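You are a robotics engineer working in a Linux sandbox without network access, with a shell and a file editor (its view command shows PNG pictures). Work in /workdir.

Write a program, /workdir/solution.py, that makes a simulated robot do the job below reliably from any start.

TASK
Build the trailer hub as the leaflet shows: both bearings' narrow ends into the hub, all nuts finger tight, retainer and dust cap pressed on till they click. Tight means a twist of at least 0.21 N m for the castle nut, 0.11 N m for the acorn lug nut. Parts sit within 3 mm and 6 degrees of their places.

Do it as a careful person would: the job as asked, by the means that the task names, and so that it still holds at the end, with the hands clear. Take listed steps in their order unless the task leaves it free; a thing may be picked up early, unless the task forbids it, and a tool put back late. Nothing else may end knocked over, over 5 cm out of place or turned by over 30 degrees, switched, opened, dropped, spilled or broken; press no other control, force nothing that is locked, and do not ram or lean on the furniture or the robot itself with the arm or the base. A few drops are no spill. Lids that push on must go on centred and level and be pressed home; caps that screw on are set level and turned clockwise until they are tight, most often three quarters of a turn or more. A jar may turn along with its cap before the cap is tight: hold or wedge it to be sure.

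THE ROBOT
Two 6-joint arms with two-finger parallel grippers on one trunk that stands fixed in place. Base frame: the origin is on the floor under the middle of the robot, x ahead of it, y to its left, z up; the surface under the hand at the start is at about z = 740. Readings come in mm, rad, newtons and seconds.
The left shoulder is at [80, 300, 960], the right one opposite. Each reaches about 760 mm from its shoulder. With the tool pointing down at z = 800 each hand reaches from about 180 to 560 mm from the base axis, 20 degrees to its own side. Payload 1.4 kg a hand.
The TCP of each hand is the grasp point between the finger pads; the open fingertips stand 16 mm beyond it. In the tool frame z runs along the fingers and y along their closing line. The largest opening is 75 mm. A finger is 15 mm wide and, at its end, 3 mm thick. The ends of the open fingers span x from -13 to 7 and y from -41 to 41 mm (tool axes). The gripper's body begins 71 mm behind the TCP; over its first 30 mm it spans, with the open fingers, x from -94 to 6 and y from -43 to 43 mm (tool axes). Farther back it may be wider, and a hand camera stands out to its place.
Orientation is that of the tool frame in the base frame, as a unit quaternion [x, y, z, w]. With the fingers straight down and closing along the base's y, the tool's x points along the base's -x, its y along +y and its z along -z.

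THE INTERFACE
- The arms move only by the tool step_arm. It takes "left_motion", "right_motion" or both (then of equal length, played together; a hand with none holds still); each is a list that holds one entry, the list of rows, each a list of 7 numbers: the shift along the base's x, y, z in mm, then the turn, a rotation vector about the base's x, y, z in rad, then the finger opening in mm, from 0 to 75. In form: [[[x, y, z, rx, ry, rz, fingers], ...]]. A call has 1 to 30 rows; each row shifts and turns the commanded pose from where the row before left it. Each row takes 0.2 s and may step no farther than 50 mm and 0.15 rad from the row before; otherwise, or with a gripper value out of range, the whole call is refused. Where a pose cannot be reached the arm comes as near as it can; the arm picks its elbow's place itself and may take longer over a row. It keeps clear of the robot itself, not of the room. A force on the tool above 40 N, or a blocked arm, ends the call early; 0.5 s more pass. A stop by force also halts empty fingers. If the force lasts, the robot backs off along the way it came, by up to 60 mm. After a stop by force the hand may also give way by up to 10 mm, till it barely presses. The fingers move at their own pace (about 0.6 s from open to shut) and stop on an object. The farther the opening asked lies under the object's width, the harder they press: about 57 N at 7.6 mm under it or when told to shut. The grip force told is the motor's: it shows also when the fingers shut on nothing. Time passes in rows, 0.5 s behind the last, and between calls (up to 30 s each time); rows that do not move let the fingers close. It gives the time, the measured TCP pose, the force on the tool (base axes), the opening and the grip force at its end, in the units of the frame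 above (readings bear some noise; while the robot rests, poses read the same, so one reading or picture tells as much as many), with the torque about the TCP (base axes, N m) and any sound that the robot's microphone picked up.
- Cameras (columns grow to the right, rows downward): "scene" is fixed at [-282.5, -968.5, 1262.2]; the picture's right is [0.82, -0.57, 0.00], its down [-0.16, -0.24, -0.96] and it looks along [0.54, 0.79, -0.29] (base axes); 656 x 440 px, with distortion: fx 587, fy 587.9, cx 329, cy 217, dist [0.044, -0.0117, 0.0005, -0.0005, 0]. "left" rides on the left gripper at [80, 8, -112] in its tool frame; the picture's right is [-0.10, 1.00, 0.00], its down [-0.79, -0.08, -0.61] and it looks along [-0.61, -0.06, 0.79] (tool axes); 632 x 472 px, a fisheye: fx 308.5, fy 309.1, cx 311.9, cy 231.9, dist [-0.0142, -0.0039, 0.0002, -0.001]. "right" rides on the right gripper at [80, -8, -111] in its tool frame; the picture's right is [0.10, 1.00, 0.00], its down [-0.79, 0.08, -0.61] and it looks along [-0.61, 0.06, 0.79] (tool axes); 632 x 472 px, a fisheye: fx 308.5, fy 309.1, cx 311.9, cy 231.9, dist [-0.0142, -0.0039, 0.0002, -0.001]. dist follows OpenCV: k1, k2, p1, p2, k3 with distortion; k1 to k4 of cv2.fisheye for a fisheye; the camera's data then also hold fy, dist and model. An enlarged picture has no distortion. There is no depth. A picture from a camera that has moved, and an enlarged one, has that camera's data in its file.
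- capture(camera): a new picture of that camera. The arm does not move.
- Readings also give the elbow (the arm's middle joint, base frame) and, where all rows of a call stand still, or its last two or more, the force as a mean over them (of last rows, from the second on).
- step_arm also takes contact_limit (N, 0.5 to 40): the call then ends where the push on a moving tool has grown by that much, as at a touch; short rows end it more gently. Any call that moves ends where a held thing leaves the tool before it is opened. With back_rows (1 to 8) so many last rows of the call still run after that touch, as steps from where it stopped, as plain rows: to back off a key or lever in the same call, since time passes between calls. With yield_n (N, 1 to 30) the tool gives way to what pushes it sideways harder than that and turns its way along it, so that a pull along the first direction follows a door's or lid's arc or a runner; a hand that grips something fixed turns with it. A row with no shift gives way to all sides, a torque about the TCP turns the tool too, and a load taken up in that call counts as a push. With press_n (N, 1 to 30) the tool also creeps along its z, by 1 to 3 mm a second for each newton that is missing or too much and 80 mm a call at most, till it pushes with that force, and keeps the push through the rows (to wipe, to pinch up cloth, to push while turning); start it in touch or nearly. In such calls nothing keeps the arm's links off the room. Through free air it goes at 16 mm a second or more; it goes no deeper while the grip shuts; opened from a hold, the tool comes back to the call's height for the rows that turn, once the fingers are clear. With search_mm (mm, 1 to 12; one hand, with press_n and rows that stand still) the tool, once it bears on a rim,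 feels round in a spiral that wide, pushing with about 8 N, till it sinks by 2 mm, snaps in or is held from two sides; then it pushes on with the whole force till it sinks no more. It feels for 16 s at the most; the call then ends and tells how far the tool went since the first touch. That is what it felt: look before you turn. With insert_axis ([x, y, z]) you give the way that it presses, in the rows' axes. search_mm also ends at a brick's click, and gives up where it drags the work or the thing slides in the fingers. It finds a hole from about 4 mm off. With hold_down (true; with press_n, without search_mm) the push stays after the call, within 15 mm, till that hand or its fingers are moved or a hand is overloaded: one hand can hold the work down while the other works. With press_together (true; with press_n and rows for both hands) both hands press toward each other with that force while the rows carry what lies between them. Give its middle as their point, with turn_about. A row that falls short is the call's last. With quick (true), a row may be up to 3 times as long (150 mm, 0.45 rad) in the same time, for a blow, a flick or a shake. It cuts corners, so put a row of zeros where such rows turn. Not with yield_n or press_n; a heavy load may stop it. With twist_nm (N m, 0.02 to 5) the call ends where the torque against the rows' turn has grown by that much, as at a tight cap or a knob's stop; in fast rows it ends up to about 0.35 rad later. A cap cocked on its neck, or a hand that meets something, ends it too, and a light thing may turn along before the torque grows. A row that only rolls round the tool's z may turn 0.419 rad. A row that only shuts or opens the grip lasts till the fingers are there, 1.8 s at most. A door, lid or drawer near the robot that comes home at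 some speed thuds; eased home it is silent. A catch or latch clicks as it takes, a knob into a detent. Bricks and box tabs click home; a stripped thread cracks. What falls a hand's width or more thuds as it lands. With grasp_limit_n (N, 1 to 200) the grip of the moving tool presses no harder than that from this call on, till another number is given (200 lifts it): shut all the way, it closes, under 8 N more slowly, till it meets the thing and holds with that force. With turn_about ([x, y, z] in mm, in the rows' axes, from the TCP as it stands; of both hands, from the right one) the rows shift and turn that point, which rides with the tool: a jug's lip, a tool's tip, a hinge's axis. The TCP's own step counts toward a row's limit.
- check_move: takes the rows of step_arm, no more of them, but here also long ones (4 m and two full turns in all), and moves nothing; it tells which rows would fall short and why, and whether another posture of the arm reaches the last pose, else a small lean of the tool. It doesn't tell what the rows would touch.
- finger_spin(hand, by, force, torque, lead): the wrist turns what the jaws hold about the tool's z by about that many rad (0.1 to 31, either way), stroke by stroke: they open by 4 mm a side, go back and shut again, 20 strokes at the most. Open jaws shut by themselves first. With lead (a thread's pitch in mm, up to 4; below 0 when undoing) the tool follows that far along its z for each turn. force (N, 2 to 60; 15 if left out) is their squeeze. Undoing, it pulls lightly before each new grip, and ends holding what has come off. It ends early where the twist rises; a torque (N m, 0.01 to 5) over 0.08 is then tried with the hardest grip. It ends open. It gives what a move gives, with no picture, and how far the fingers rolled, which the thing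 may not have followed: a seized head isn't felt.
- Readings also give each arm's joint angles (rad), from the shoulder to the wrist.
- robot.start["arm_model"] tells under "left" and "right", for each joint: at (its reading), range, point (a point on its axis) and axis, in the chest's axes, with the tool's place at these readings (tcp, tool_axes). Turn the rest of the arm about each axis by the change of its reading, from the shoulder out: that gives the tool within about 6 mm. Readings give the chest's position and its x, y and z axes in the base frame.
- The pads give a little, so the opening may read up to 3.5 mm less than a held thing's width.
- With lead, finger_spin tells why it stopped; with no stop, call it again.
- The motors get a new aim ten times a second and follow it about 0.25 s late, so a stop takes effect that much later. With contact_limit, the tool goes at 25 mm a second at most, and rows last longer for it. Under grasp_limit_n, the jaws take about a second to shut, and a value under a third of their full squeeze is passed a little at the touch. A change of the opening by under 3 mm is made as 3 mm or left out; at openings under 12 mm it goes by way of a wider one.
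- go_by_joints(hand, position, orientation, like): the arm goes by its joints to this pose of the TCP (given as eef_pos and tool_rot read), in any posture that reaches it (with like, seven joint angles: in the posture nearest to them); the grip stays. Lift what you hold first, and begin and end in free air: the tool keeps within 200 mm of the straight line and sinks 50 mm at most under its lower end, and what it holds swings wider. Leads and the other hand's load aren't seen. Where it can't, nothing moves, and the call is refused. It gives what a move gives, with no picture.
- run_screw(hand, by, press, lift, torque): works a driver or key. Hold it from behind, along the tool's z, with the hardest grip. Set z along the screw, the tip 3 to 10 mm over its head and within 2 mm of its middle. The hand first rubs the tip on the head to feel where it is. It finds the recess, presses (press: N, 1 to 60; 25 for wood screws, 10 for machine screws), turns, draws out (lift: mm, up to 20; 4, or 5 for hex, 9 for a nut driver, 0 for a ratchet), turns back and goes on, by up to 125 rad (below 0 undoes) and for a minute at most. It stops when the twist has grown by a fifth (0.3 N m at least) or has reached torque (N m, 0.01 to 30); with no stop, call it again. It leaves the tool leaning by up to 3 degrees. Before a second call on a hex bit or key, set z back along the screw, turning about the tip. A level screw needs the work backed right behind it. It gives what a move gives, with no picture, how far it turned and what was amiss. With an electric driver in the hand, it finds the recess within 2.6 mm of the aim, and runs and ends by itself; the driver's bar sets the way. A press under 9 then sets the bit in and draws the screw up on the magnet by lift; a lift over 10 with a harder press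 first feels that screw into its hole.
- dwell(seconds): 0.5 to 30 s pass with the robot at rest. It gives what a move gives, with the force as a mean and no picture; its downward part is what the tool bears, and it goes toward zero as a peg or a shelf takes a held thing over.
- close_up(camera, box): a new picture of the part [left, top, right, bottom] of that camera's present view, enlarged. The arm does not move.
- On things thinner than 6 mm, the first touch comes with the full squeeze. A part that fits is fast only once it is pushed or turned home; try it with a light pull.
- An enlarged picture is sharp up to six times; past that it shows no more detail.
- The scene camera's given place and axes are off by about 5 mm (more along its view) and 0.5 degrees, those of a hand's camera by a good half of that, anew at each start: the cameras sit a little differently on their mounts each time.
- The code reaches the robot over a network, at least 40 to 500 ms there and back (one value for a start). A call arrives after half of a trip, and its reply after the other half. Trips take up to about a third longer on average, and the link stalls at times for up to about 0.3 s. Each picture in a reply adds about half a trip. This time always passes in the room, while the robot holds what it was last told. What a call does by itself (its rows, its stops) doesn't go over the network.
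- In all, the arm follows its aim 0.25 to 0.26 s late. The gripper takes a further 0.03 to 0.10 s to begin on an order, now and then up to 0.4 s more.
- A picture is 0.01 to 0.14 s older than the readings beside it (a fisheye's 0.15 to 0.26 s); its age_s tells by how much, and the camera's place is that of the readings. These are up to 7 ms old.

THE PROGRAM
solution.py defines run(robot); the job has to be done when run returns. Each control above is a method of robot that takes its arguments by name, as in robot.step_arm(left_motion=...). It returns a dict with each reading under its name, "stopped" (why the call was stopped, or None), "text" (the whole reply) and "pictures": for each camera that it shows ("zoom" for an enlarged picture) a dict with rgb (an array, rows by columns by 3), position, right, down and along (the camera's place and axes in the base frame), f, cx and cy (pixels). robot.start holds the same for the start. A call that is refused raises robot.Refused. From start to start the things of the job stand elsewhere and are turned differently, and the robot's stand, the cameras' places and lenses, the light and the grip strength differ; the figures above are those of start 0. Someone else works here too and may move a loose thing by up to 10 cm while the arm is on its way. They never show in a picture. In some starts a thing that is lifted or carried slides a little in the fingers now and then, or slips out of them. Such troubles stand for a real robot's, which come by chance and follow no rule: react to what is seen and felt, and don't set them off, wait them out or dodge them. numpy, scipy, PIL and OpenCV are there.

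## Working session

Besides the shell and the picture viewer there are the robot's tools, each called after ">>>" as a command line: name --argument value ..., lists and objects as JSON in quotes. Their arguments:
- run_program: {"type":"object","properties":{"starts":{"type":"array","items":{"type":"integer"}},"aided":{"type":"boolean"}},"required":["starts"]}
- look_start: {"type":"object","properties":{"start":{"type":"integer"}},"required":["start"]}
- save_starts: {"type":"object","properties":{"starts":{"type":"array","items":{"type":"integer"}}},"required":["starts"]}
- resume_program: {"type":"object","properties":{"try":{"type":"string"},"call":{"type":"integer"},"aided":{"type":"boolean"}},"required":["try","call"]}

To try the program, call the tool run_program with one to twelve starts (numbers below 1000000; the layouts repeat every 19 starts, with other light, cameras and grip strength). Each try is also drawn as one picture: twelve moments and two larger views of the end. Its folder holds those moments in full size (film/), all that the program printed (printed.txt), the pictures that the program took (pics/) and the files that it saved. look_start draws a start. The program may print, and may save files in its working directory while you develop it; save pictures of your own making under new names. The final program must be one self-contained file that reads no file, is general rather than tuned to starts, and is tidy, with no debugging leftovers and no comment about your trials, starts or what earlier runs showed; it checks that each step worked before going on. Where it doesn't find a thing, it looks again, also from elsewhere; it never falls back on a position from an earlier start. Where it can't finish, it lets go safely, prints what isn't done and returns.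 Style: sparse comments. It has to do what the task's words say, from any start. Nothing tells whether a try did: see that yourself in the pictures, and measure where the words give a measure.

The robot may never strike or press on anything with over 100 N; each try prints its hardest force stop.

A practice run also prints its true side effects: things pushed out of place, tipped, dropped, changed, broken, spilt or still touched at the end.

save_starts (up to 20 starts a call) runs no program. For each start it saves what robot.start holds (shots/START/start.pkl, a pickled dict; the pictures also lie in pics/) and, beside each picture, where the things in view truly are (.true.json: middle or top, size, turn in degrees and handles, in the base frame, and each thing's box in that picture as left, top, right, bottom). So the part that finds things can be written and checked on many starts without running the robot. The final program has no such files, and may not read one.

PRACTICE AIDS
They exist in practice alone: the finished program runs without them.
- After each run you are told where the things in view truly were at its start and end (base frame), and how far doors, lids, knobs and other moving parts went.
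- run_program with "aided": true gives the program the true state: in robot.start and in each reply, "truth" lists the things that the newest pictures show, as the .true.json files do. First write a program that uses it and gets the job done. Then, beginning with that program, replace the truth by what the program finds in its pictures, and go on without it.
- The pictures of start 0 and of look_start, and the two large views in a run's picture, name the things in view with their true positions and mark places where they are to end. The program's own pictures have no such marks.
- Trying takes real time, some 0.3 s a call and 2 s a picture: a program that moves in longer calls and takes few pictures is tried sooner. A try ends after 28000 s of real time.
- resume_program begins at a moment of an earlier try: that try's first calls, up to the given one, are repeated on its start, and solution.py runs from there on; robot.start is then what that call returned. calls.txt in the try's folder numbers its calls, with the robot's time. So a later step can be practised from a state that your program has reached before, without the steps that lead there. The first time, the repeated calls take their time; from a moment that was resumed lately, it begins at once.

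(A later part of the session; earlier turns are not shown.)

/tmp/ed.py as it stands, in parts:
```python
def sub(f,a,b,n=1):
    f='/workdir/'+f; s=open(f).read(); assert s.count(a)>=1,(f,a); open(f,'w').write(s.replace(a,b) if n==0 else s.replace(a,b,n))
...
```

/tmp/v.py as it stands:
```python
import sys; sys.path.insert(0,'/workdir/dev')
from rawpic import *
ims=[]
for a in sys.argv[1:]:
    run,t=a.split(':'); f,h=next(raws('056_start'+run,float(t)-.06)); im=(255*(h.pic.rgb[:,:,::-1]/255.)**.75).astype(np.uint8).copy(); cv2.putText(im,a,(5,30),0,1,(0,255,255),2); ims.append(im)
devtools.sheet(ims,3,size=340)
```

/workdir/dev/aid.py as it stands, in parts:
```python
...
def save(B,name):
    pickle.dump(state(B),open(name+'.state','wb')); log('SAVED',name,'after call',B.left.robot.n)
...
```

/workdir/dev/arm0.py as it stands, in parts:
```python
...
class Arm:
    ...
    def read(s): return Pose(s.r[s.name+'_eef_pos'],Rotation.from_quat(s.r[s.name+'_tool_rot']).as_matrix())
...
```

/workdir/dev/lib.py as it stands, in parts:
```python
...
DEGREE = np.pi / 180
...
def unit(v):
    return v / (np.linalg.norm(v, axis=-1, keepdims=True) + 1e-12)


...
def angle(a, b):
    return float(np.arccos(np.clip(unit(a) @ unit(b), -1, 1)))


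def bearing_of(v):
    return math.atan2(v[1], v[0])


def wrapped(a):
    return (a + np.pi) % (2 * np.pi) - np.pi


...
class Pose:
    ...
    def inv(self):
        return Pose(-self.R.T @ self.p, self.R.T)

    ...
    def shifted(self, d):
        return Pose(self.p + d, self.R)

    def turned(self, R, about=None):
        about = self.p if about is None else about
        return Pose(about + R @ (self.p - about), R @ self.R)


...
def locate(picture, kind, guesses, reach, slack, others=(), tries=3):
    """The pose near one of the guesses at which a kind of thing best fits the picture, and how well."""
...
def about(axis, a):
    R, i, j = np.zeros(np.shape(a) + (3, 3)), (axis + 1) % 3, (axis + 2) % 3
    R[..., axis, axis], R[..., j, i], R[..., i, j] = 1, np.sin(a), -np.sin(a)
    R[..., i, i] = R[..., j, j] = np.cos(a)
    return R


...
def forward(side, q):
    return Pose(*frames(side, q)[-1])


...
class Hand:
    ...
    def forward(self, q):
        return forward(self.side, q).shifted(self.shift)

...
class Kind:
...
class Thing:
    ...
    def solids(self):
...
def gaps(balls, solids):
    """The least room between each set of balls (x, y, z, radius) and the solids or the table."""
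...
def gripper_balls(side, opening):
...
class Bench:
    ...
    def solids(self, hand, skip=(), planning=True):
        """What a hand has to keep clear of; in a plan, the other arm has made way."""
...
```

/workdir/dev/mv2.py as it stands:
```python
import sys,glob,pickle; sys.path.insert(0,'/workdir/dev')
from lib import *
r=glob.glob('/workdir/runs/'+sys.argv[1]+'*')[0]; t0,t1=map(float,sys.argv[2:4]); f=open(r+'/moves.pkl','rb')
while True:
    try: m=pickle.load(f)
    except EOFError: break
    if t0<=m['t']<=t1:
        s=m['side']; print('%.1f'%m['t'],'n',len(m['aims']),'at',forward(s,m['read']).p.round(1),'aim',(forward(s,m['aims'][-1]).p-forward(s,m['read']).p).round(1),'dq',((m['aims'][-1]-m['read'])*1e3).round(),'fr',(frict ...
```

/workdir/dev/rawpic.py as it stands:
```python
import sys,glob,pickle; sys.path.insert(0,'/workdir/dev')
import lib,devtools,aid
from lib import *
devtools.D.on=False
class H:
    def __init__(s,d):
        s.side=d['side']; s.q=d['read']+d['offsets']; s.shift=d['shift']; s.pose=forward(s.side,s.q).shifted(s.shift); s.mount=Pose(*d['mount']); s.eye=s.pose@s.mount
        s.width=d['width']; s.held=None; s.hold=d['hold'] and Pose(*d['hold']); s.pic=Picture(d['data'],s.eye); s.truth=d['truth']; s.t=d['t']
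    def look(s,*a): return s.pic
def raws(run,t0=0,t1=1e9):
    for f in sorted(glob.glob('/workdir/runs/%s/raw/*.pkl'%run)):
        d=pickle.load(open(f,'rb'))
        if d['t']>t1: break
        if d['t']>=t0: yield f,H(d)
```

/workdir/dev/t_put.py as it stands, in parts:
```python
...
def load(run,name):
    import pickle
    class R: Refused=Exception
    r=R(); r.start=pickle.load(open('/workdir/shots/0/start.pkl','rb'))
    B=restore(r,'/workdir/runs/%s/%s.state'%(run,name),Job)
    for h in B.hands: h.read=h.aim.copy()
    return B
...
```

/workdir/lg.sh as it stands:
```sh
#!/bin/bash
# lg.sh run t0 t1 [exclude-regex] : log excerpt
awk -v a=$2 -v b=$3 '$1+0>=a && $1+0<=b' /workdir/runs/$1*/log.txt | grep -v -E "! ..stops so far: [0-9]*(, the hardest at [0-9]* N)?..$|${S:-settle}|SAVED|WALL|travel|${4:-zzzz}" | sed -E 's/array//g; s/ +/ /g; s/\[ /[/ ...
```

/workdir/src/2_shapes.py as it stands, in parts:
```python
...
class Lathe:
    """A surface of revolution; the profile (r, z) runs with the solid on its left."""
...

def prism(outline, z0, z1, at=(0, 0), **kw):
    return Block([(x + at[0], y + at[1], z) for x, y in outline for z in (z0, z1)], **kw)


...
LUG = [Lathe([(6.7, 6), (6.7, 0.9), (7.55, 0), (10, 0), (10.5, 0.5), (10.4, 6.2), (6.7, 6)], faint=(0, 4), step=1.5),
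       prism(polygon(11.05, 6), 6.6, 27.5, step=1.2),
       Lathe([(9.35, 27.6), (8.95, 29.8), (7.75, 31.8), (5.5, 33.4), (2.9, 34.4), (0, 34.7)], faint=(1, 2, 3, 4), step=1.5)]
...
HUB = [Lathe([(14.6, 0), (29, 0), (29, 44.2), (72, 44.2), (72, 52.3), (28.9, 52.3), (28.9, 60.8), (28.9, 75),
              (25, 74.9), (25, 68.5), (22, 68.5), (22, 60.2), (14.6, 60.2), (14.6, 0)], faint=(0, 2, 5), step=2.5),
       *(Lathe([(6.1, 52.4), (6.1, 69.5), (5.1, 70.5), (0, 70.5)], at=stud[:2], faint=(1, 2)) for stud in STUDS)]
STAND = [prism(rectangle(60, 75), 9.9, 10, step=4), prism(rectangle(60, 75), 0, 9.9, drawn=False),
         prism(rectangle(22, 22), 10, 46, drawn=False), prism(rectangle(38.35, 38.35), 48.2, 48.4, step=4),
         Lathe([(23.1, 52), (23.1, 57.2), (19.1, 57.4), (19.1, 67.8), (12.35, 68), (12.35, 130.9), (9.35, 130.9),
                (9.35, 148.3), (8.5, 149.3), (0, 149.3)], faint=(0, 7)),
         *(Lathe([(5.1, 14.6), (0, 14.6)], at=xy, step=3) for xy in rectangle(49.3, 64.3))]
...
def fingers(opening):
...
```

```bash
cd /workdir; W=260 ./lg.sh 056_start107 520 585 'stops so far' ; python3 dev/mv2.py 056_start107 540 552 | cut -c1-200; echo;  ./lg.sh 056_start96 825 865 'stops so far' | cut -c1-140
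```

```text
 522.5 close in 0.5 [-1.1 -0.7 -1.0]
 523.3 gripping, miss [1.7 0.8 1.8]
 526.5 lifted lug nut w 20.7 52.9
 526.5 feel lug nut [0.7 -1.1 -0.4] [0.0 0.6 1.0] 0.7 w 20.7
 536.4 see lug nut (([-1.3, 1.1, 1.6]), 92.3) 0.7
 536.4 put lug nut [419.3 -4.8 760.5] [-0.8 0.4 -0.0]
 536.4 restage lug nut [559.3 199.7 760.1] [(12.0, 'left')] rests [0. 0.0 0.1 0.2 0.2 0.3]
 545.0 see lug nut (([0.8, -0.4, -4.4]), 85.7) 0.7
 548.1 see lug nut (([-2.5, 0.2, 3.2]), 88.7) 0.7
 549.7 TROUBLE hub 0 Trouble('stopped in row 3 (left hand): the force on the tool passed its limit at 40 N (the readings are from after the stop); ') ['fit', 'clear_round_spindle', 'shift', 'restage', 'take', 'line', 'follow', 'send']
 553.4 restage lug nut [559.3 199.7 760.1] [(12.5, 'left')] rests [0. 0.0 0.1 0.2 0.2 0.3]
 560.5 see lug nut (([-3.5, -0.8, 4.2]), 90.1) 0.7
 562.3 see lug nut (([0.9, -1.9, -0.4]), 90.7) 0.7
 568.4 close in 6.1 [-4.6 -0.5 0.8 ]
 574.1 close in 4.8 [-0.7 -0.7 0.8]
 574.9 gripping, miss [1.9 2.1 1.0]
 578.1 lifted lug nut w 18.6 53.0
 578.1 TROUBLE hub 1 Trouble('cannot make out the lug nut') ['fit', 'clear_round_spindle', 'shift', 'restage', 'take', 'feel']
 582.0 feel lug nut [0.0 -3.4 3.4] [0. 2.8 -0.0] 0.7 w 18.6
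545.0 n 17 at [566.6 206.3 808.1] aim [-7.8  0.9 -9. ] dq [ -7.   7.  27.  -1. -18.   2.] fr [ 5. 28. 16. 11. 14.  9.] F [-0.1  0.2  0.5]
548.1 n 9 at [560.2 204.7 811.2] aim [ -2.    2.  -14.7] dq [  1.  36. -11.  -1.  14.   3.] fr [ 5. 27. 16. 11.  9.  9.] F [-0.2  0.   0.8]

 826.3 lifted castle nut w 27.7 52.2
 826.3 feel castle nut [-1.0 -0.0 0.3] [-0.0 -0.8 0.0] 0.7 w 27.7
 832.0 feel castle nut [0.0 -0.0 0.1] [-0.2 0.2 0.0] 0.6 w 27.7
 832.0 hub [-2.6 -0.7 0.0] tilt 0.2 spun -0.3 0.7
 832.0 align [0.4 0.0 9.6] 0.8
 832.0 cmp castle nut rel [0.5 0.2 170.0] true [499.0, 151.0, 910.0] tilt 1 hub [([500.0, 151.0, 834.0], 7.0)] 
 836.3 feel castle nut [0.0 -0.1 -0.1] [0.5 -1.2 -0.1] 0.6 w 27.7
 836.3 hub [-2.2 0.1 0.6] tilt 0.2 spun 0.3 0.7
 836.3 align [0.6 -0.3 -1.3] 1.4
 836.3 cmp castle nut rel [0.6 0.1 159.0] true [499.0, 151.0, 899.0] tilt 1 hub [([500.0, 151.0, 834.0], 7.0)] 
 839.3 sink [0.1 -0.1 145.2] [-0.9 0.1 5.2]
 844.1 wriggled [9.0 -11.4 140.9 ] [3. -1.7 -2.3]
 844.9 TROUBLE castle nut 0 Trouble('cannot make out the castle nut') ['fit', 'bring_on', 'enter', 'feel']
 848.8 hub [-2.0 -0.5 0.9] tilt 0.2 spun -0.1 0.6
 848.8 inspect castle nut height 141.9 seat 135 [0.6 -1.3 140.3] tilt 0.5 0.6
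 848.8 hub [-1.9 -0.5 0.9 ] tilt 0.3 spun -0.0 0.6
 848.8 inspect castle nut height 141.8 seat 135 [0.8 -1.7 139.8] tilt 0.9 0.6
 848.8 wrench 10 43.6 60.0 190.0
 853.2 see castle nut (([-0.7, 1.5, -1.4]), 0.8) 0.7
 853.2 regrip [2.7 2.9 -22.8] -33.8 look short 40.1
 857.5 see castle nut (([0.1, -0.8, 0.4]), 0.8) 0.6
 857.5 regrip [0.4 -1.8 1.9] -0.2 look short 40.2
 861.5 stroke 149.7 149.1 False w 27.8 drift [-3.4 -0.4 0.1] 0.0 count 149.7
 861.5 truth stle nut [500.0, 150.0, 887.0] y-9 t0;
```

```bash
cd /workdir; ./lg.sh 056_start108 1560 1618 'stops so far' | cut -c1-140; echo;  ./lg.sh 056_start108 1860 1902 'stops so far' | cut -c1-140; python3 dev/mv2.py 056_start107 548 556 | cut -c1-200; grep -n " 54[89]\.\| 55[0-3]\." runs/056_start107/log.txt | cut -c1-250; python3 /tmp/v.py 107:545.0 107:548.1 108:1613.4 108:1908.7 108:1618.4 108:1934.3
```

```text
1560.7 feel lug nut [-0.1 0.0 0.0] [-0.1 -0.0 -0.1] 0.7 w 20.8
1560.7 hub [1.1 -1.1 4.4 ] tilt 0.7 spun 0.1 0.7
1560.7 align [2.2 -6.5 0.2] 0.7
1560.7 cmp lug nut rel [4.8 -7.0 148.6] true [403.0, 119.0, 889.0] tilt 1 hub [([451.0, 99.0, 834.0], -81.0)] 
1568.2 sink [-0.0 -1.0 125.2] [-0.5 0.1 5.4]
1573.2 wriggled [-7.5 -5.6 115.7] [-2.2 -3.8 1.1]
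1574.0 feel lug nut [1.0 0.3 6.2] [-1.4 1.3 -1.4] 0.3 w 18.3
1574.0 hub [1.4 -1.0 3.3] tilt 0.2 spun -2.0 0.6
1574.0 entered [-5.1 -8.8 112.9 ] height 108.1 tilt 2.4
1574.0 cmp lug nut rel [-3.3 -8.3 130.2] true [397.0, 118.0, 873.0] tilt 0 hub [([451.0, 99.0, 834.0], -73.0)] 
1576.8 feel lug nut [0.5 0.6 3.1] [0.3 9.7 -0.1] 0.4 w 18.3
1576.8 hub [0.7 -2.6 4.9] tilt 0.7 spun 0.4 0.5
1576.8 align [-1.9 -6.3 -20.7] 6.4
1576.8 cmp lug nut rel [-1.0 -7.9 127.4] true [397.0, 118.0, 874.0] tilt 0 hub [([451.0, 99.0, 834.0], -73.0)] 
1582.1 feel lug nut [2.1 -2.1 1.7] [1.2 2.1 0.7] 0.4 w 18.5
1582.1 hub [3.3 -0.4 5.4 ] tilt 1.8 spun -3.7 0.4
1582.1 align [-7.8 -9.8 -22.3] 0.5
1582.1 cmp lug nut rel [-2.6 -10.1 125.9] true [397.0, 117.0, 874.0] tilt 0 hub [([451.0, 99.0, 834.0], -72.0)] 
1587.4 feel lug nut [-1.8 2.6 2.1] [-0.6 2.1 -0.4] 0.4 w 18.5
1587.4 hub [2.3 0.0 5.2] tilt 0.4 spun 1.8 0.5
1587.4 align [-6.1 -11.6 -23.7] 3.4
1587.4 cmp lug nut rel [-3.9 -12.5 124.5] true [396.0, 117.0, 874.0] tilt 0 hub [([451.0, 99.0, 834.0], -72.0)] 
1592.6 feel lug nut [-1.5 0.9 -3.2] [-1.9 -2.7 -1.0] 0.4 w 18.3
1592.6 hub [1.7 -0.2 5.3] tilt 0.5 spun 12.6 0.5
1592.6 align [-3.0 -3.1 -21.6] 7.1
1592.6 cmp lug nut rel [-0.4 -2.8 126.5] true [396.0, 117.0, 873.0] tilt 0 hub [([451.0, 99.0, 834.0], -72.0)] 
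1597.8 feel lug nut [0.1 0.0 1.0] [-1.1 0.3 -0.7] 0.4 w 18.5
1597.8 hub [0.9 -5.0 5.7] tilt 1.6 spun 0.9 0.7
1597.8 align [-2.1 -1.2 -23.3] 6.1
1597.8 cmp lug nut rel [1.2 -3.4 124.8] true [396.0, 115.0, 874.0] tilt 0 hub [([451.0, 99.0, 834.0], -70.0)] 
1605.4 feel lug nut [-3.0 0.5 -0.7] [-0.6 -10.7 0.6] 0.4 w 18.7
1605.4 hub [2.5 -2.5 3.1] tilt 1.7 spun 2.3 0.7
1605.4 entered [-7.6 -3.9 107. ] height 107.3 tilt 13.2
1605.4 cmp lug nut rel [0.6 -2.9 123.9] true [395.0, 113.0, 873.0] tilt 0 hub [([451.0, 98.0, 834.0], -68.0)] 
1608.2 feel lug nut [6.7 -0.1 -0.9] [0.1 7.5 -0.7] 0.4 w 18.5
1608.2 hub [0.3 -3.3 4.7 ] tilt 0.5 spun 1.1 0.8
1608.2 align [-3.1 -3.5 -17.9] 10.4
1608.2 cmp lug nut rel [0.3 -1.9 130.0] true [395.0, 112.0, 874.0] tilt 0 hub [([451.0, 98.0, 834.0], -67.0)] 
1613.2 feel lug nut [-3.0 -1.4 5.2] [1.4 2.8 0.6] 0.4 w 18.9
1613.2 hub [0.9 -3.1 5.7] tilt 1.4 spun 0.2 0.7
1613.2 align [-3.4 -1.2 -24.1] 1.7
1613.2 cmp lug nut rel [0.1 -1.0 124.1] true [394.0, 111.0, 874.0] tilt 0 hub [([450.0, 98.0, 834.0], -66.0)] 

1870.2 feel lug nut [0.2 -0.0 0.0] [0.1 0.3 0.1 ] 0.6 w 20.8
1870.2 hub [0.4 0.2 3.8] tilt 1.1 spun 0.0 0.7
1870.2 align [-0.5 -1.8 8.8] 1.3
1870.2 cmp lug nut rel [-1.2 0.1 157.1] true [488.0, 55.0, 897.0] tilt 0 hub [([450.0, 98.0, 834.0], -66.0)] 
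1874.8 feel lug nut [-0.2 0. 0.2] [-0.0 -0.1 -0.0] 0.5 w 20.8
1874.8 hub [-0.2 -0.4 4.5 ] tilt 1.4 spun 0.1 0.6
1874.8 align [1.3 -2.9 -1.6] 0.4
1874.8 cmp lug nut rel [0.2 -0.1 146.6] true [489.0, 55.0, 887.0] tilt 1 hub [([450.0, 98.0, 834.0], -66.0)] 
1879.5 feel lug nut [0.0 0.0 -0.1] [-0.0 -0.1 -0.0] 0.6 w 20.8
1879.5 hub [0.0 -0.3 5.9] tilt 1.4 spun -0.1 0.7
1879.5 align [1.1 -4.4 2.0] 0.8
1879.5 cmp lug nut rel [0.2 -1.1 150.3] true [489.0, 53.0, 892.0] tilt 2 hub [([450.0, 98.0, 834.0], -66.0)] 
1884.0 feel lug nut [0.0 -0.0 0.0] [0.0 0.2 0.0] 0.6 w 20.8
1884.0 hub [-0.4 -0.6 5.4 ] tilt 1.2 spun -4.9 0.6
1884.0 align [4.8 0.4 0.7] 0.2
1884.0 cmp lug nut rel [4.1 2.9 149.0] true [489.0, 55.0, 890.0] tilt 2 hub [([450.0, 98.0, 834.0], -66.0)] 
1886.9 feel lug nut [-0.0 0. -0.0] [-0.0 -0.2 -0.0] 0.6 w 20.8
1886.9 hub [-0.4 -1.4 4.9] tilt 1.0 spun 0.0 0.6
1886.9 align [0.7 -2.6 0.4] 0.7
1886.9 cmp lug nut rel [0.0 -0.4 148.7] true [486.0, 52.0, 889.0] tilt 2 hub [([450.0, 98.0, 834.0], -66.0)] 
1893.1 sink [-0.2 2.6 124.8] [-1.4 2.7 3.6]
1897.1 wriggled [-2.3 -0.1 124.4] [-1.8 1.5 6.1]
1898.5 sink [-1.7 1.3 124.7] [-3.2 3.7 3.8]
548.1 n 9 at [560.2 204.7 811.2] aim [ -2.    2.  -14.7] dq [  1.  36. -11.  -1.  14.   3.] fr [ 5. 27. 16. 11.  9.  9.] F [-0.2  0.   0.8]
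552.4 n 5 at [553.3 208.1 826.5] aim [ 6.1 -2.  18.1] dq [  2. -52.  28. -29.   1.   0.] fr [ 5. 27. 16. 11.  9.  9.] F [-1.8  0.3 -1.3]
145: 321.1 hub? [ 607.44 -283.29  740.  ] [ 548.17 -240.46  709.68] 0.03
343: 548.1   see lug nut (array([-2.58,  0.27,  3.28]), 88.7) 0.73
344: 549.7    ! ['stops so far: 1, the hardest at 40 N', 'stopped in row 3 (left hand): the force on the tool passed its limit at 40 N (the readings are from after the stop); the commanded pose is now the measured one']
345: 549.7 TROUBLE hub 0 Trouble('stopped in row 3 (left hand): the force on the tool passed its limit at 40 N (the readings are from after the stop); the commanded pose is now the measured one') ['fit', 'clear_round_spindle', 'shift', 'restage', 'ta
346: 549.7 SAVED trouble1 after call 340
347: 549.7 WALL 2233
348: 550.8    ! ['stops so far: 1, the hardest at 40 N']
349: 552.4    ! ['stops so far: 1, the hardest at 40 N']
350: 553.4    ! ['stops so far: 1, the hardest at 40 N']
351: 553.4 restage lug nut [559.37 199.78 760.15] [(12.5, 'left')] rests [0.   0.07 0.13 0.2  0.27 0.33]
352: 553.4   travel left [562.5  206.73 819.  ] attempts 0 n 9
```

View /tmp/m.png

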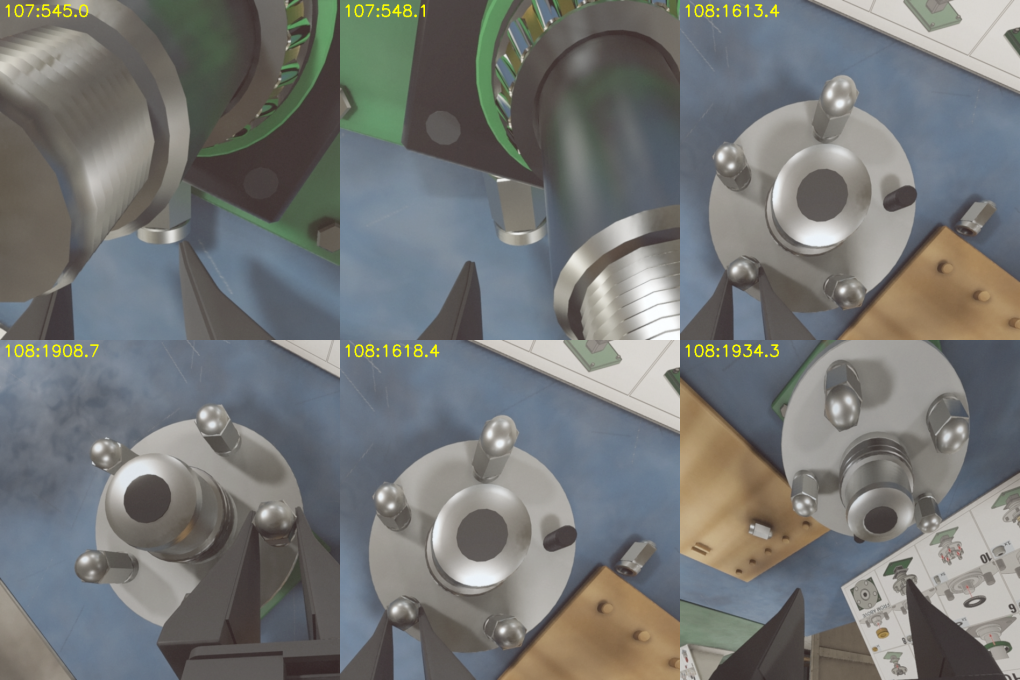

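```bash
cd /workdir/dev; cat aid.py | head -60; cat rawpic.py; ls ../runs/056_start107 | head -30
```

```text
from lib import *
import lib
STANDS=[(445,97),(505,150),(400,250),(445,150),(500,300),(490,310),(480,275),(510,215),(455,285),(550,150),(430,280),(450,140),(500,210),(440,100),(435,150),(455,100),(500,150),(490,220),(440,260)]
import pickle,os,re
def layout(): return int(re.search(r'start(\d+)',os.getcwd()).group(1))%19
def kind_of(t):
    n=t['name']
    if 'bearing' in n: return outer if t['tilt']>120 else inner
    return {'hub grease seal':seal,'alloy wheel hub':hub,'spindle washer':washer,'castle nut':castle,'nut retainer':retainer,'hub dust cap':cap,'acorn lug nut':lug}.get(n)
def from_truth(B,T):
    for t in T:
        k=kind_of(t)
        if k is None: continue
        R=about(2,t['yaw']*DEGREE)
        B.things.append(Thing(k,Pose(np.array(t['centre'])-R@[0,0,k.middle],R)))
def tell(reply,*names):
    for t in reply.get('truth') or []:
        if any(n in t['name'] for n in names): log('   truth',t['name'],t['centre'],'yaw',t['yaw'],'tilt',t['tilt'],t['foot_top_z'])
def state(B):
    return dict(hands=[dict(offsets=h.offsets,shift=h.shift,mount=(h.mount.p,h.mount.R),given=(h.given.p,h.given.R),aim=h.aim,adrift=h.adrift,opening=h.opening,held=B.things.index(h.held) if h.held else None,hold=(h.hold.p,h.hold.R) if h.hold else None,lens=h.lens) for h in B.hands],
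      things=[(t.kind.name,t.pose.p,t.pose.R) for t in B.things],mounted=[(t.kind.name,t.pose.p,t.pose.R) for t in B.mounted],stand=(B.stand.pose.p,B.stand.pose.R),
      sightings=[(h.name,r,s.p,s.R,t.kind.name) for h,r,t,s in B.sightings],started=B.started and (B.started.kind.name,B.started.pose.p,B.started.pose.R),clicks=B.left.clicks,mat=B.mat,fixtures=B.fixtures,v=1,unknown=B.unknown,board=B.board and (B.board.pose.p,B.board.pose.R))
class Counter:
    def __init__(s,robot): s.r=robot; s.n=0; s.start=robot.start; s.Refused=robot.Refused
    def __getattr__(s,k):
        def f(**kw): s.n+=1; return getattr(s.r,k)(**kw)
        return f
def save(B,name):
    pickle.dump(state(B),open(name+'.state','wb')); log('SAVED',name,'after call',B.left.robot.n)
def restore(robot,f,cls):
    S=pickle.load(open(f,'rb')); K={k.name:k for k in vars(lib).values() if isinstance(k,Kind)}
    robot.start['pictures']=dict(left=S['hands'][0]['lens'],right=S['hands'][1]['lens'])
    B=cls(robot); B.unknown=S.get('unknown',[])
    B.things=[Thing(K[n],Pose(p,R)) for n,p,R in S['things']]; B.mounted=[Thing(K[n],Pose(p,R)) for n,p,R in S['mounted']]; B.stand=Thing(stand,Pose(*S['stand']))
    B.mat=S.get('mat') if S.get('mat') is not None else GRID[...,0]>225; B.fixtures=S['fixtures'] if S.get('v') else B.fixtures
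    for h,s in zip(B.hands,S['hands']):
        h.offsets,_,h.mount,h.aim,h.adrift,h.opening=s['offsets'],s.get('load',0),Pose(*s['mount']),s['aim'],s['adrift'] or s['held'] is None,s['opening']
        h.command=forward(h.side,h.aim); h.given=Pose(*s['given']); h.shift=s.get('shift',np.zeros(3))
        if not S.get('v'): h.mount=h.mount.shifted(X)
        h.held=None if s['held'] is None else B.things[s['held']]; h.hold=Pose(*s['hold']) if s['hold'] else None
    if S.get('started'): B.started=Thing(K[S['started'][0]],Pose(*S['started'][1:]))
    B.left.clicks=S.get("clicks",0)
    for s,t in zip(B.steps,B.mounted): s.thing=t
    B.hub=next((t for t in B.mounted if t.kind is hub),None)
    B.board=Thing(board,Pose(*S['board'])) if S.get('board') else None
    B.sightings=[(getattr(B,n),r,B.board if k==['board'] else B.stand,Pose(p,R)) for n,r,p,R,*k in S['sightings']]
    return B
def find(B,kind): return [t for t in B.things if t.kind is kind][0]
def txt(h): return [l.replace('left_ft_','') for l in h.reply['text'].split('\n') if not re.match('time_s|left_[egj]|left_tool|left_mean|right_|chest|left joints|truth',l)]
def yaw(R): return math.atan2(R[1,0],R[0,0])
import sys,glob,pickle; sys.path.insert(0,'/workdir/dev')
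import lib,devtools,aid
from lib import *
devtools.D.on=False
class H:
    def __init__(s,d):
        s.side=d['side']; s.q=d['read']+d['offsets']; s.shift=d['shift']; s.pose=forward(s.side,s.q).shifted(s.shift); s.mount=Pose(*d['mount']); s.eye=s.pose@s.mount
        s.width=d['width']; s.held=None; s.hold=d['hold'] and Pose(*d['hold']); s.pic=Picture(d['data'],s.eye); s.truth=d['truth']; s.t=d['t']
    def look(s,*a): return s.pic
def raws(run,t0=0,t1=1e9):
    for f in sorted(glob.glob('/workdir/runs/%s/raw/*.pkl'%run)):
        d=pickle.load(open(f,'rb'))
        if d['t']>t1: break
        if d['t']>=t0: yield f,H(d)
calls.txt
film
film.png
log.txt
moves.pkl
pics
printed.txt
raw
solution.py
step0.state
step1.state
step2.state
step3.state
step4.state
surveyed.state
tick
tr
trouble1.state
trouble2.state
trouble3.state
trouble4.state
trouble5.state
trouble6.state
trouble7.state
trouble8.state
```

```bash
cd /workdir/dev; cat > /tmp/a.py <<'E'
from rawpic import *
S=pickle.load(open('/workdir/runs/056_start107/trouble1.state','rb')); h0=S['hands'][0]
f,h=next(raws('056_start107',548)); d=pickle.load(open(f,'rb'))
st=Pose(*S['stand']); print(st.p,[ (x['name'],x['centre']) for x in h.truth if 'stand' in x['name'] or 'spindle' in x['name']][:3])
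for name,q in (('pic',d['read']),('stop',h0['aim'])):
    P=forward(1,q+d['offsets']).shifted(d['shift']); print(name,P.p,P.axis,'top in tool',P.inv@(st@(149.3*Z)),'axis',P.R.T@Z, 'gap',gaps(np.c_[P@gripper_balls(1,33)[:,:3],gripper_balls(1,33)[:,3]][None],Thing(stand,st).solids()), 'local',d['offsets']-h0['offsets'])
E
python3 /tmp/a.py; cat ../start0/pics/000_left.json | head -30; python3 - <<'E'
import pickle
s=pickle.load(open('/workdir/shots/0/start.pkl','rb')); print(s.keys()); print(s['arm_model']['left'])
E
```

```text
{"position": [317.2, 308.5, 993.5], "right": [0.1113, 0.9937, -0.0041], "down": [0.7804, -0.0848, 0.6195], "along": [0.6154, -0.0722, -0.785], "f": 308.5, "cx": 311.9, "cy": 231.9, "fy": 309.1, "dist": [-0.0142, -0.0039, 0.0002, -0.001], "model": "fisheye", "age_s": 0.191}dict_keys(['stopped', 'text', 'time_s', 'left_eef_pos', 'left_tool_rot', 'left_ft_force', 'left_ft_torque', 'left_gripper_width', 'left_gripper_force', 'left_joint angles', 'left_elbow', 'right_eef_pos', 'right_tool_rot', 'right_ft_force', 'right_ft_torque', 'right_gripper_width', 'right_gripper_force', 'right_joint angles', 'right_elbow', 'chest position', 'chest axes', 'pictures', 'arm_model'])
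{'at': [0.00628, 0.46426, 0.0, 1.63398, 1.03481, 1.56539, -0.00803], 'range': [[-2.58309, 3.01942], [-1.53589, 2.05949], [0.0, 0.0], [0.03491, 3.05433], [-1.53589, 1.53589], [0.03491, 3.10669], [-2.05949, 2.05949]], 'point': [[60.0, 300.0, -40.9], [80.0, 299.8, 0.0], [80.0, 299.8, 0.0], [198.2, 299.1, 236.1], [440.1, 297.6, 164.6], [480.2, 297.4, 90.9], [441.0, 297.4, 55.3]], 'axis': [[0.0, 0.0, -1.0], [0.0063, 1.0, 0.0], [0.0, 0.0, 0.0], [0.0063, 1.0, 0.0], [0.0063, 1.0, 0.0], [0.9999, -0.0063, 0.0085], [-0.0085, 0.0055, 0.9999]], 'slides': [False, False, False, False, False, False, False], 'tcp': [398.1, 297.3, -76.1], 'tool_axes': [[-0.9999, 0.0143, -0.0086], [0.0143, 0.9999, -0.0054], [0.0085, -0.0055, -0.9999]]}Traceback (most recent call last):
  File "/tmp/a.py", line 1, in <module>
    from rawpic import *
ModuleNotFoundError: No module named 'rawpic'
```

```bash
cd /workdir/dev; PYTHONPATH=. python3 /tmp/a.py
```

```text
Traceback (most recent call last):
  File "/tmp/a.py", line 1, in <module>
    from rawpic import *
  File "/workdir/dev/rawpic.py", line 2, in <module>
    import lib,devtools,aid
  File "/workdir/dev/lib.py", line 9, in <module>
    import cv2
ModuleNotFoundError: No module named 'cv2'
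```

```bash
cd /workdir/dev; cp /tmp/a.py t_a.py; python3 t_a.py
```

```text
[501.2  199.78 740.  ] [('spindle washer', [527.0, -175.0, 759.0])]
pic [560.01 205.52 815.98] [ 0.16  0.07 -0.98] top in tool [ 42.2   18.06 -82.22] axis [-0.18  0.   -0.98] gap [11.88] local [0. 0. 0. 0. 0. 0.]
stop [553.22 207.21 798.15] [ 0.17  0.09 -0.98] top in tool [ 31.73  15.61 -99.1 ] axis [-0.2   0.01 -0.98] gap [-0.33] local [0. 0. 0. 0. 0. 0.]
```

```bash
cd /workdir; for s in 112 104; do awk '/STEP 0/{f=1} /STEP 1/{f=0} f' runs/056_start$s/log.txt | grep -E "feel|align|sink|wrigg|entered|cmp|inspect|TROUBLE|heard|lifted" | sed -E 's/array//g; s/ +/ /g; s/\[ /[/g; s/([0-9]\.[0-9])[0-9]/\1/g; s/hub \[\(.*//' | cut -c1-110 | awk '$1+0>265' | head -42; echo; done; for s in 95 96 99 101 102 107 108 109 110 111; do echo $s $(grep -E "inspect grease" runs/056_start$s/log.txt | sed -E 's/ +/ /g; s/([0-9]\.[0-9])[0-9]/\1/g; s/inspect grease seal//; s/seat 57.4//' | head -3); done
```

```text
 266.5 sink [-1.6 1.5 137.6] [0.3 0.1 2.2]
 268.1 sink [-2.5 0.6 118.5] [1.1 -0.3 0.2]
 269.6 sink [-1.8 0.4 101.2] [0.7 0. 1.5]
 271.2 sink [-2.3 1.1 84.4] [-0.1 0.9 0.4]
 272.8 sink [-1.1 0.6 71.8] [0.5 0.1 1.5]
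 273.8 feel grease seal [0.4 1.0 -1.2] [1.5 -7.6 0.2] 0.4 w 47.3
 273.8 align [-2.4 0.9 3.0] 7.4
 273.8 cmp grease seal rel [-0.6 0.8 78.5] true [497.0, 200.0, 812.0] tilt 1 
 277.1 feel grease seal [-1.9 -1.2 3.8] [-1.7 7.5 -0.3] 0.6 w 47.3
 277.1 align [-2.2 0.5 -3.7] 7.9
 277.1 cmp grease seal rel [-1.2 -0.5 71.8 ] true [498.0, 199.0, 809.0] tilt 7 
 282.7 feel grease seal [0.0 -0.0 0.2] [0.2 0.4 0.0] 0.6 w 47.3
 282.7 align [-2.7 -1.5 -0.6] 0.9
 282.7 cmp grease seal rel [-1.3 -2.1 74.9] true [498.0, 198.0, 813.0] tilt 1 
 287.2 feel grease seal [0.7 0.0 1.5] [-0.4 5.3 0. ] 0.5 w 47.3
 287.2 align [-2.1 -1.1 -2.4 ] 5.8
 287.2 cmp grease seal rel [-1.1 -2.0 73.1] true [498.0, 197.0, 812.0] tilt 1 
 292.7 feel grease seal [0.4 0.1 -2.2] [3.6 -7.2 0.4] 0.4 w 47.3
 292.7 align [-1.8 1.0 0.3] 7.7
 292.7 cmp grease seal rel [-0.0 1.0 75.9 ] true [499.0, 200.0, 813.0] tilt 6 
 300.4 sink [2.2 2.2 60.0] [-0.7 0.8 1.7]
 301.4 feel grease seal [-1.2 -0.1 0.4] [-3.5 1.1 -0.9 ] 0.6 w 47.3
 301.4 entered [0.1 -0.0 61.7] height 61.8 tilt 3.9
 301.4 cmp grease seal rel [0.0 -0. 66.5] true [500.0, 200.0, 804.0] tilt 4 
 303.6 sink [1.6 -1.0 59.1] [-0.7 0.3 2.7]
 305.1 sink [1.8 -0.2 59.1] [-1.5 0.7 4. ]
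 309.3 wriggled [2.7 -0.2 60.6] [1.9 -2. 3.6]
 310.9 sink [2.4 0.4 59.6] [-1.9 1.4 5.1]
 315.1 wriggled [2.3 -0.8 61.2] [4.6 -2.4 3.2]
 316.6 sink [2.2 -0.6 59.3] [-2.6 1.2 4.1]
 318.2 sink [2.3 -0.2 59.3] [-0.5 0.2 3.9]
 323.2 wriggled [2.4 -0.3 60.7] [3.3 -2.5 4.2]
 333.1 inspect grease seal height 61.0 seat 57.4 [0.0 -0.1 61.5] tilt 6.2 0.8
 336.3 inspect grease seal height 61.0 seat 57.4 [-0.0 -0.0 61.4] tilt 6.0 0.8
 336.3 TROUBLE grease seal 0 Trouble('the grease seal sits askew') ['fit', 'judge']
 356.3 TROUBLE grease seal 1 Trouble('stopped in row 11 (left hand): the held thing left the tool; the command
 360.8 feel grease seal [1.7 -0.6 4.7] [-0.3 -0.6 -0.1] 0.8 w 34.0
 401.9 lifted grease seal w 33.7 2.6
 401.9 feel grease seal [0.6 -0.3 -1.9] [0.3 -0.4 0.1] 0.8 w 33.7
 409.1 feel grease seal [-0.0 -0.0 0.1] [-0.0 -0.1 -0.0] 0.8 w 33.7
 409.1 align [-2.5 -3.3 7.6] 0.0
 409.1 cmp grease seal rel [-1.4 -3.6 167.7] true [497.0, 197.0, 904.0] tilt 1 

 288.1 lifted grease seal w 32.3 3.4
 288.1 feel grease seal [-3.0 -5.0 -0.2] [0.4 0.5 0.3] 0.8 w 32.3
 296.1 feel grease seal [-0.0 0.0 0.1 ] [-0.4 -0.0 -0.3] 0.7 w 32.3
 296.1 align [-4.3 0.7 -3.2 ] 0.6
 296.1 cmp grease seal rel [-2.8 -0.7 156.8] true [546.0, 151.0, 893.0] tilt 1 
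 300.5 feel grease seal [0.0 -0.0 0.0] [0.2 0.2 0.2 ] 0.7 w 32.3
 300.5 align [-1.5 -1.2 -4.3] 1.2
 300.5 cmp grease seal rel [0.5 -2.1 155.7] true [548.0, 149.0, 891.0] tilt 1 
 305.5 TROUBLE grease seal 2 Trouble('cannot make out the grease seal') ['fit', 'bring_on', 'align', 'feel']
 557.3 inspect grease seal height 68.1 seat 57.4 [1.7 -0.6 65.1] tilt 18.6 0.7
 560.1 inspect grease seal height 67.3 seat 57.4 [1.0 0.7 66.2] tilt 18.9 0.7
 560.1 inspect grease seal height 67.3 seat 57.4 [1.1 0.6 66.0] tilt 19.0 0.7
 562.3 inspect grease seal height 67.3 seat 57.4 [0.9 0.8 66.3] tilt 19.0 0.7
 562.3 TROUBLE grease seal 3 Trouble('the grease seal sits askew') ['fit', 'judge']
 577.2 TROUBLE grease seal 4 Trouble('stopped in row 10 (left hand): the held thing left the tool; the command
 596.4 TROUBLE grease seal 5 Blocked('cannot get at the grease seal') ['fit', 'fetch', 'shift']
 616.4 TROUBLE grease seal 6 Blocked('cannot get at the grease seal') ['fit', 'fetch', 'shift']
 626.9 TROUBLE grease seal 7 Blocked('cannot get at the grease seal') ['fit', 'fetch', 'shift']
 637.2 TROUBLE grease seal 8 Blocked('cannot get at the grease seal') ['fit', 'fetch', 'shift']
 648.4 TROUBLE grease seal 9 Blocked('cannot get at the grease seal') ['fit', 'fetch', 'shift']
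 658.8 TROUBLE grease seal 10 Blocked('cannot get at the grease seal') ['fit', 'fetch', 'shift']
 685.1 TROUBLE grease seal 11 Missing('cannot find the lug nut') ['fit', 'fetch', 'shift', 'restage', 'take', 

95 315.3 height 58.0 [-0.1 -0.1 58.1] tilt 0.3 0.8
96 308.2 height 57.9 [-0.6 0.3 58.6] tilt 0.4 0.7
99 339.8 height 57.7 [-0.7 -0.1 58.3] tilt 0.5 0.8
101 337.1 height 57.8 [-0.4 -0.2 58.3 ] tilt 0.2 0.8
102 489.2 height 58.0 [-0.6 0.3 58.7] tilt 0.4 0.7
107 455.7 height 57.9 [-1.0 0.3 58.9] tilt 0.5 0.8
108 272.3 height 57.9 [-0.7 0.3 58.6] tilt 0.4 0.8
109 316.7 height 57.7 [-0.3 0.4 58.1] tilt 0.4 0.9
110 725.8 height 57.9 [-0.1 0.2 58.1 ] tilt 0.5 0.8
111 276.1 height 57.8 [-1.1 0.4 59. ] tilt 0.4 0.8
```

```bash
cd /workdir; cat > /tmp/e1.py <<'E'
exec(open('/tmp/ed.py').read())
sub('src/2_shapes.py','''def prism(outline,''','''class Placed:
    def __init__(self, piece, pose):
        self.piece, self.pose, self.back = piece, pose, pose.inv

    def edges(self, eye):
        points, tangents = self.piece.edges(self.back @ eye)
        return self.pose @ points, tangents @ self.pose.R.T

    def hides(self, points, eye):
        return self.piece.hides(self.back @ points, self.back @ eye)


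def prism(outline,''')
E
python3 /tmp/e1.py; python3 build.py; cat > dev/t_hub.py <<'E'
from rawpic import *
import re,time
K={k.name:k for k in vars(lib).values() if isinstance(k,Kind)}
ACORN=[Lathe([(10.5,0),(10.5,6.2),(10.3,6.6),(10.3,27.5),(9.35,27.6),(8.95,29.8),(7.75,31.8),(5.5,33.4),(2.9,34.4),(0,34.7)],faint=(2,3,4,5,6,7,8),step=2.0)]
rng=np.random.default_rng(1); rows=[]
for run in sys.argv[1:]:
    run='056_start'+run; L=open('/workdir/runs/%s/log.txt'%run).read()
    steps=[(float(t),int(n)) for t,n in re.findall(r'([\d.]+) STEP (\d+) lug',L)]
    times={float(t) for t in re.findall(r'([\d.]+) +hub \[',L)}
    for f,h in raws(run,steps[0][0]):
        if not any(abs(h.t-t)<.06 for t in times) or not h.truth: continue
        n=max(n for t,n in steps if t<h.t+.01)
        if n<10 or rng.uniform()>(.25 if n<11 else .6): continue
        T=[x for x in h.truth if 'wheel hub' in x['name']]
        if not T: continue
        S=pickle.load(open('/workdir/runs/%s/step%d.state'%(run,n-1),'rb'))
        M=[Thing(K[a],Pose(p,R)) for a,p,R in S['mounted']]; Hb=[t for t in M if t.kind is hub][0]; st=Pose(*S['stand'])
        lugs=[x for x in h.truth if 'lug' in x['name'] and 864<x['centre'][2]<868]
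        yaw=T[0]['yaw']*DEGREE; d=wrapped(5*(yaw-bearing_of(Hb.pose.R[:,0])))/5
        e=rng.uniform(-6,6)*DEGREE
        for t in M:
            if t.kind in (hub,lug): t.pose=t.pose.turned(about(2,d+e),st.p)
        scr=[(fingers(h.width),h.pose)]+([(LUG,h.pose@h.hold)] if h.hold else [])
        ray=unit(Hb.centre-h.pic.pose.p); out=[]
        for mode in range(3):
            t0=time.time()
            if mode==0: kind=hub; oth=[(STAND[4:5],st)]+scr+[(t.kind.shape,t.pose) for t in M if t.kind in (cap,lug)]
            else:
                worn=[Placed(p,Hb.pose.inv@t.pose) for t in M if t.kind in (cap,lug) for p in (ACORN if mode==2 and t.kind is lug else t.kind.shape)]
                kind=Kind('hub',HUB+worn,72,105,grain=.45); oth=scr
            pose,score=locate(h.pic,kind,[Hb.pose.shifted(ray*x) for x in (0,-5,5)],8,(6,.04),oth)
            if score<(.65 if mode==0 else .6):
                sp=locate(h.pic,kind,[Hb.pose.turned(about(2,a*DEGREE)) for a in ((0,12,24,36,48,60) if mode==0 else (-10,-5,5,10))],12,(6,.04),oth,tries=4)
                if sp[1]>score+.02: pose,score=sp
            if pose is None: out+=[9,9,9,0,0]; continue
            out+=[wrapped(5*(bearing_of(pose.R[:,0])-yaw))/5/DEGREE,angle(pose.axis,Z)/DEGREE,(pose@(90*Z)-Hb.pose@(90*Z))[2],score,time.time()-t0]
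        rows.append([h.t,n]+out)
    print(run,len(rows),flush=True)
R=np.array(rows); np.save('/tmp/hub_%s.npy'%sys.argv[1],R)
for m in range(3):
    A=R[:,2+5*m:7+5*m]; print(m,'yaw>2:',(abs(A[:,0])>2).sum(),'pct',np.percentile(abs(A[:,0]),[50,90]).round(2),'tilt',np.percentile(A[:,1],[50,90]).round(2),'z',np.percentile(A[:,2],[10,50,90]).round(1),'score',np.percentile(A[:,3],[2,10,50]).round(2),'t',A[:,4].mean().round(2))
E
cd dev; (timeout 500 python3 t_hub.py 108 101 > /tmp/h1.txt 2>&1 &) ; timeout 500 python3 t_hub.py 96 109 111; sleep 20; cat /tmp/h1.txt
```

```text
056_start96 14
056_start109 23
056_start111 36
0 yaw>2: 24 pct [ 4.15 18.59] tilt [0.38 1.35] z [0.2 2.2 4.2] score [0.46 0.5  0.58] t 0.35
1 yaw>2: 32 pct [16.5  18.56] tilt [0.36 0.92] z [0.2 2.2 4.3] score [0.32 0.34 0.47] t 0.68
2 yaw>2: 30 pct [14.76 18.51] tilt [0.35 0.98] z [0.  2.2 4.3] score [0.42 0.44 0.52] t 0.47
056_start108 23
056_start101 37
0 yaw>2: 27 pct [ 4.45 17.69] tilt [0.7  1.61] z [0.4 3.3 5.6] score [0.45 0.48 0.57] t 0.36
1 yaw>2: 33 pct [16.45 18.29] tilt [0.31 0.53] z [0.1 3.4 5.3] score [0.27 0.29 0.49] t 0.74
2 yaw>2: 35 pct [16.7  18.19] tilt [0.33 0.52] z [0.2 3.2 5.2] score [0.41 0.43 0.61] t 0.48
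```

```bash
cd /workdir/dev; sed -i "s/yaw=T\[0\]\['yaw'\]\*DEGREE;/yaw=(T[0]['yaw']+18)*DEGREE;/" t_hub.py; (timeout 500 python3 t_hub.py 108 101 > /tmp/h1.txt 2>&1 &) ; timeout 500 python3 t_hub.py 96 109 111; sleep 10; cat /tmp/h1.txt
```

```text
056_start96 14
056_start109 23
056_start111 36
0 yaw>2: 7 pct [0.95 4.54] tilt [0.44 1.06] z [0.2 2.1 4.2] score [0.57 0.63 0.7 ] t 0.19
1 yaw>2: 0 pct [0.63 1.12] tilt [0.34 0.88] z [0.3 2.3 4.5] score [0.47 0.57 0.66] t 0.39
2 yaw>2: 0 pct [0.64 1.27] tilt [0.34 0.94] z [0.1 2.3 4.2] score [0.48 0.56 0.68] t 0.28
056_start108 23
056_start101 37
0 yaw>2: 7 pct [0.98 3.13] tilt [0.59 1.54] z [0.1 3.3 5.5] score [0.56 0.6  0.72] t 0.21
1 yaw>2: 0 pct [0.45 0.97] tilt [0.27 0.43] z [0.3 3.7 5.5] score [0.52 0.6  0.66] t 0.37
2 yaw>2: 1 pct [0.46 1.07] tilt [0.31 0.5 ] z [0.2 3.5 5.3] score [0.53 0.59 0.69] t 0.25
```

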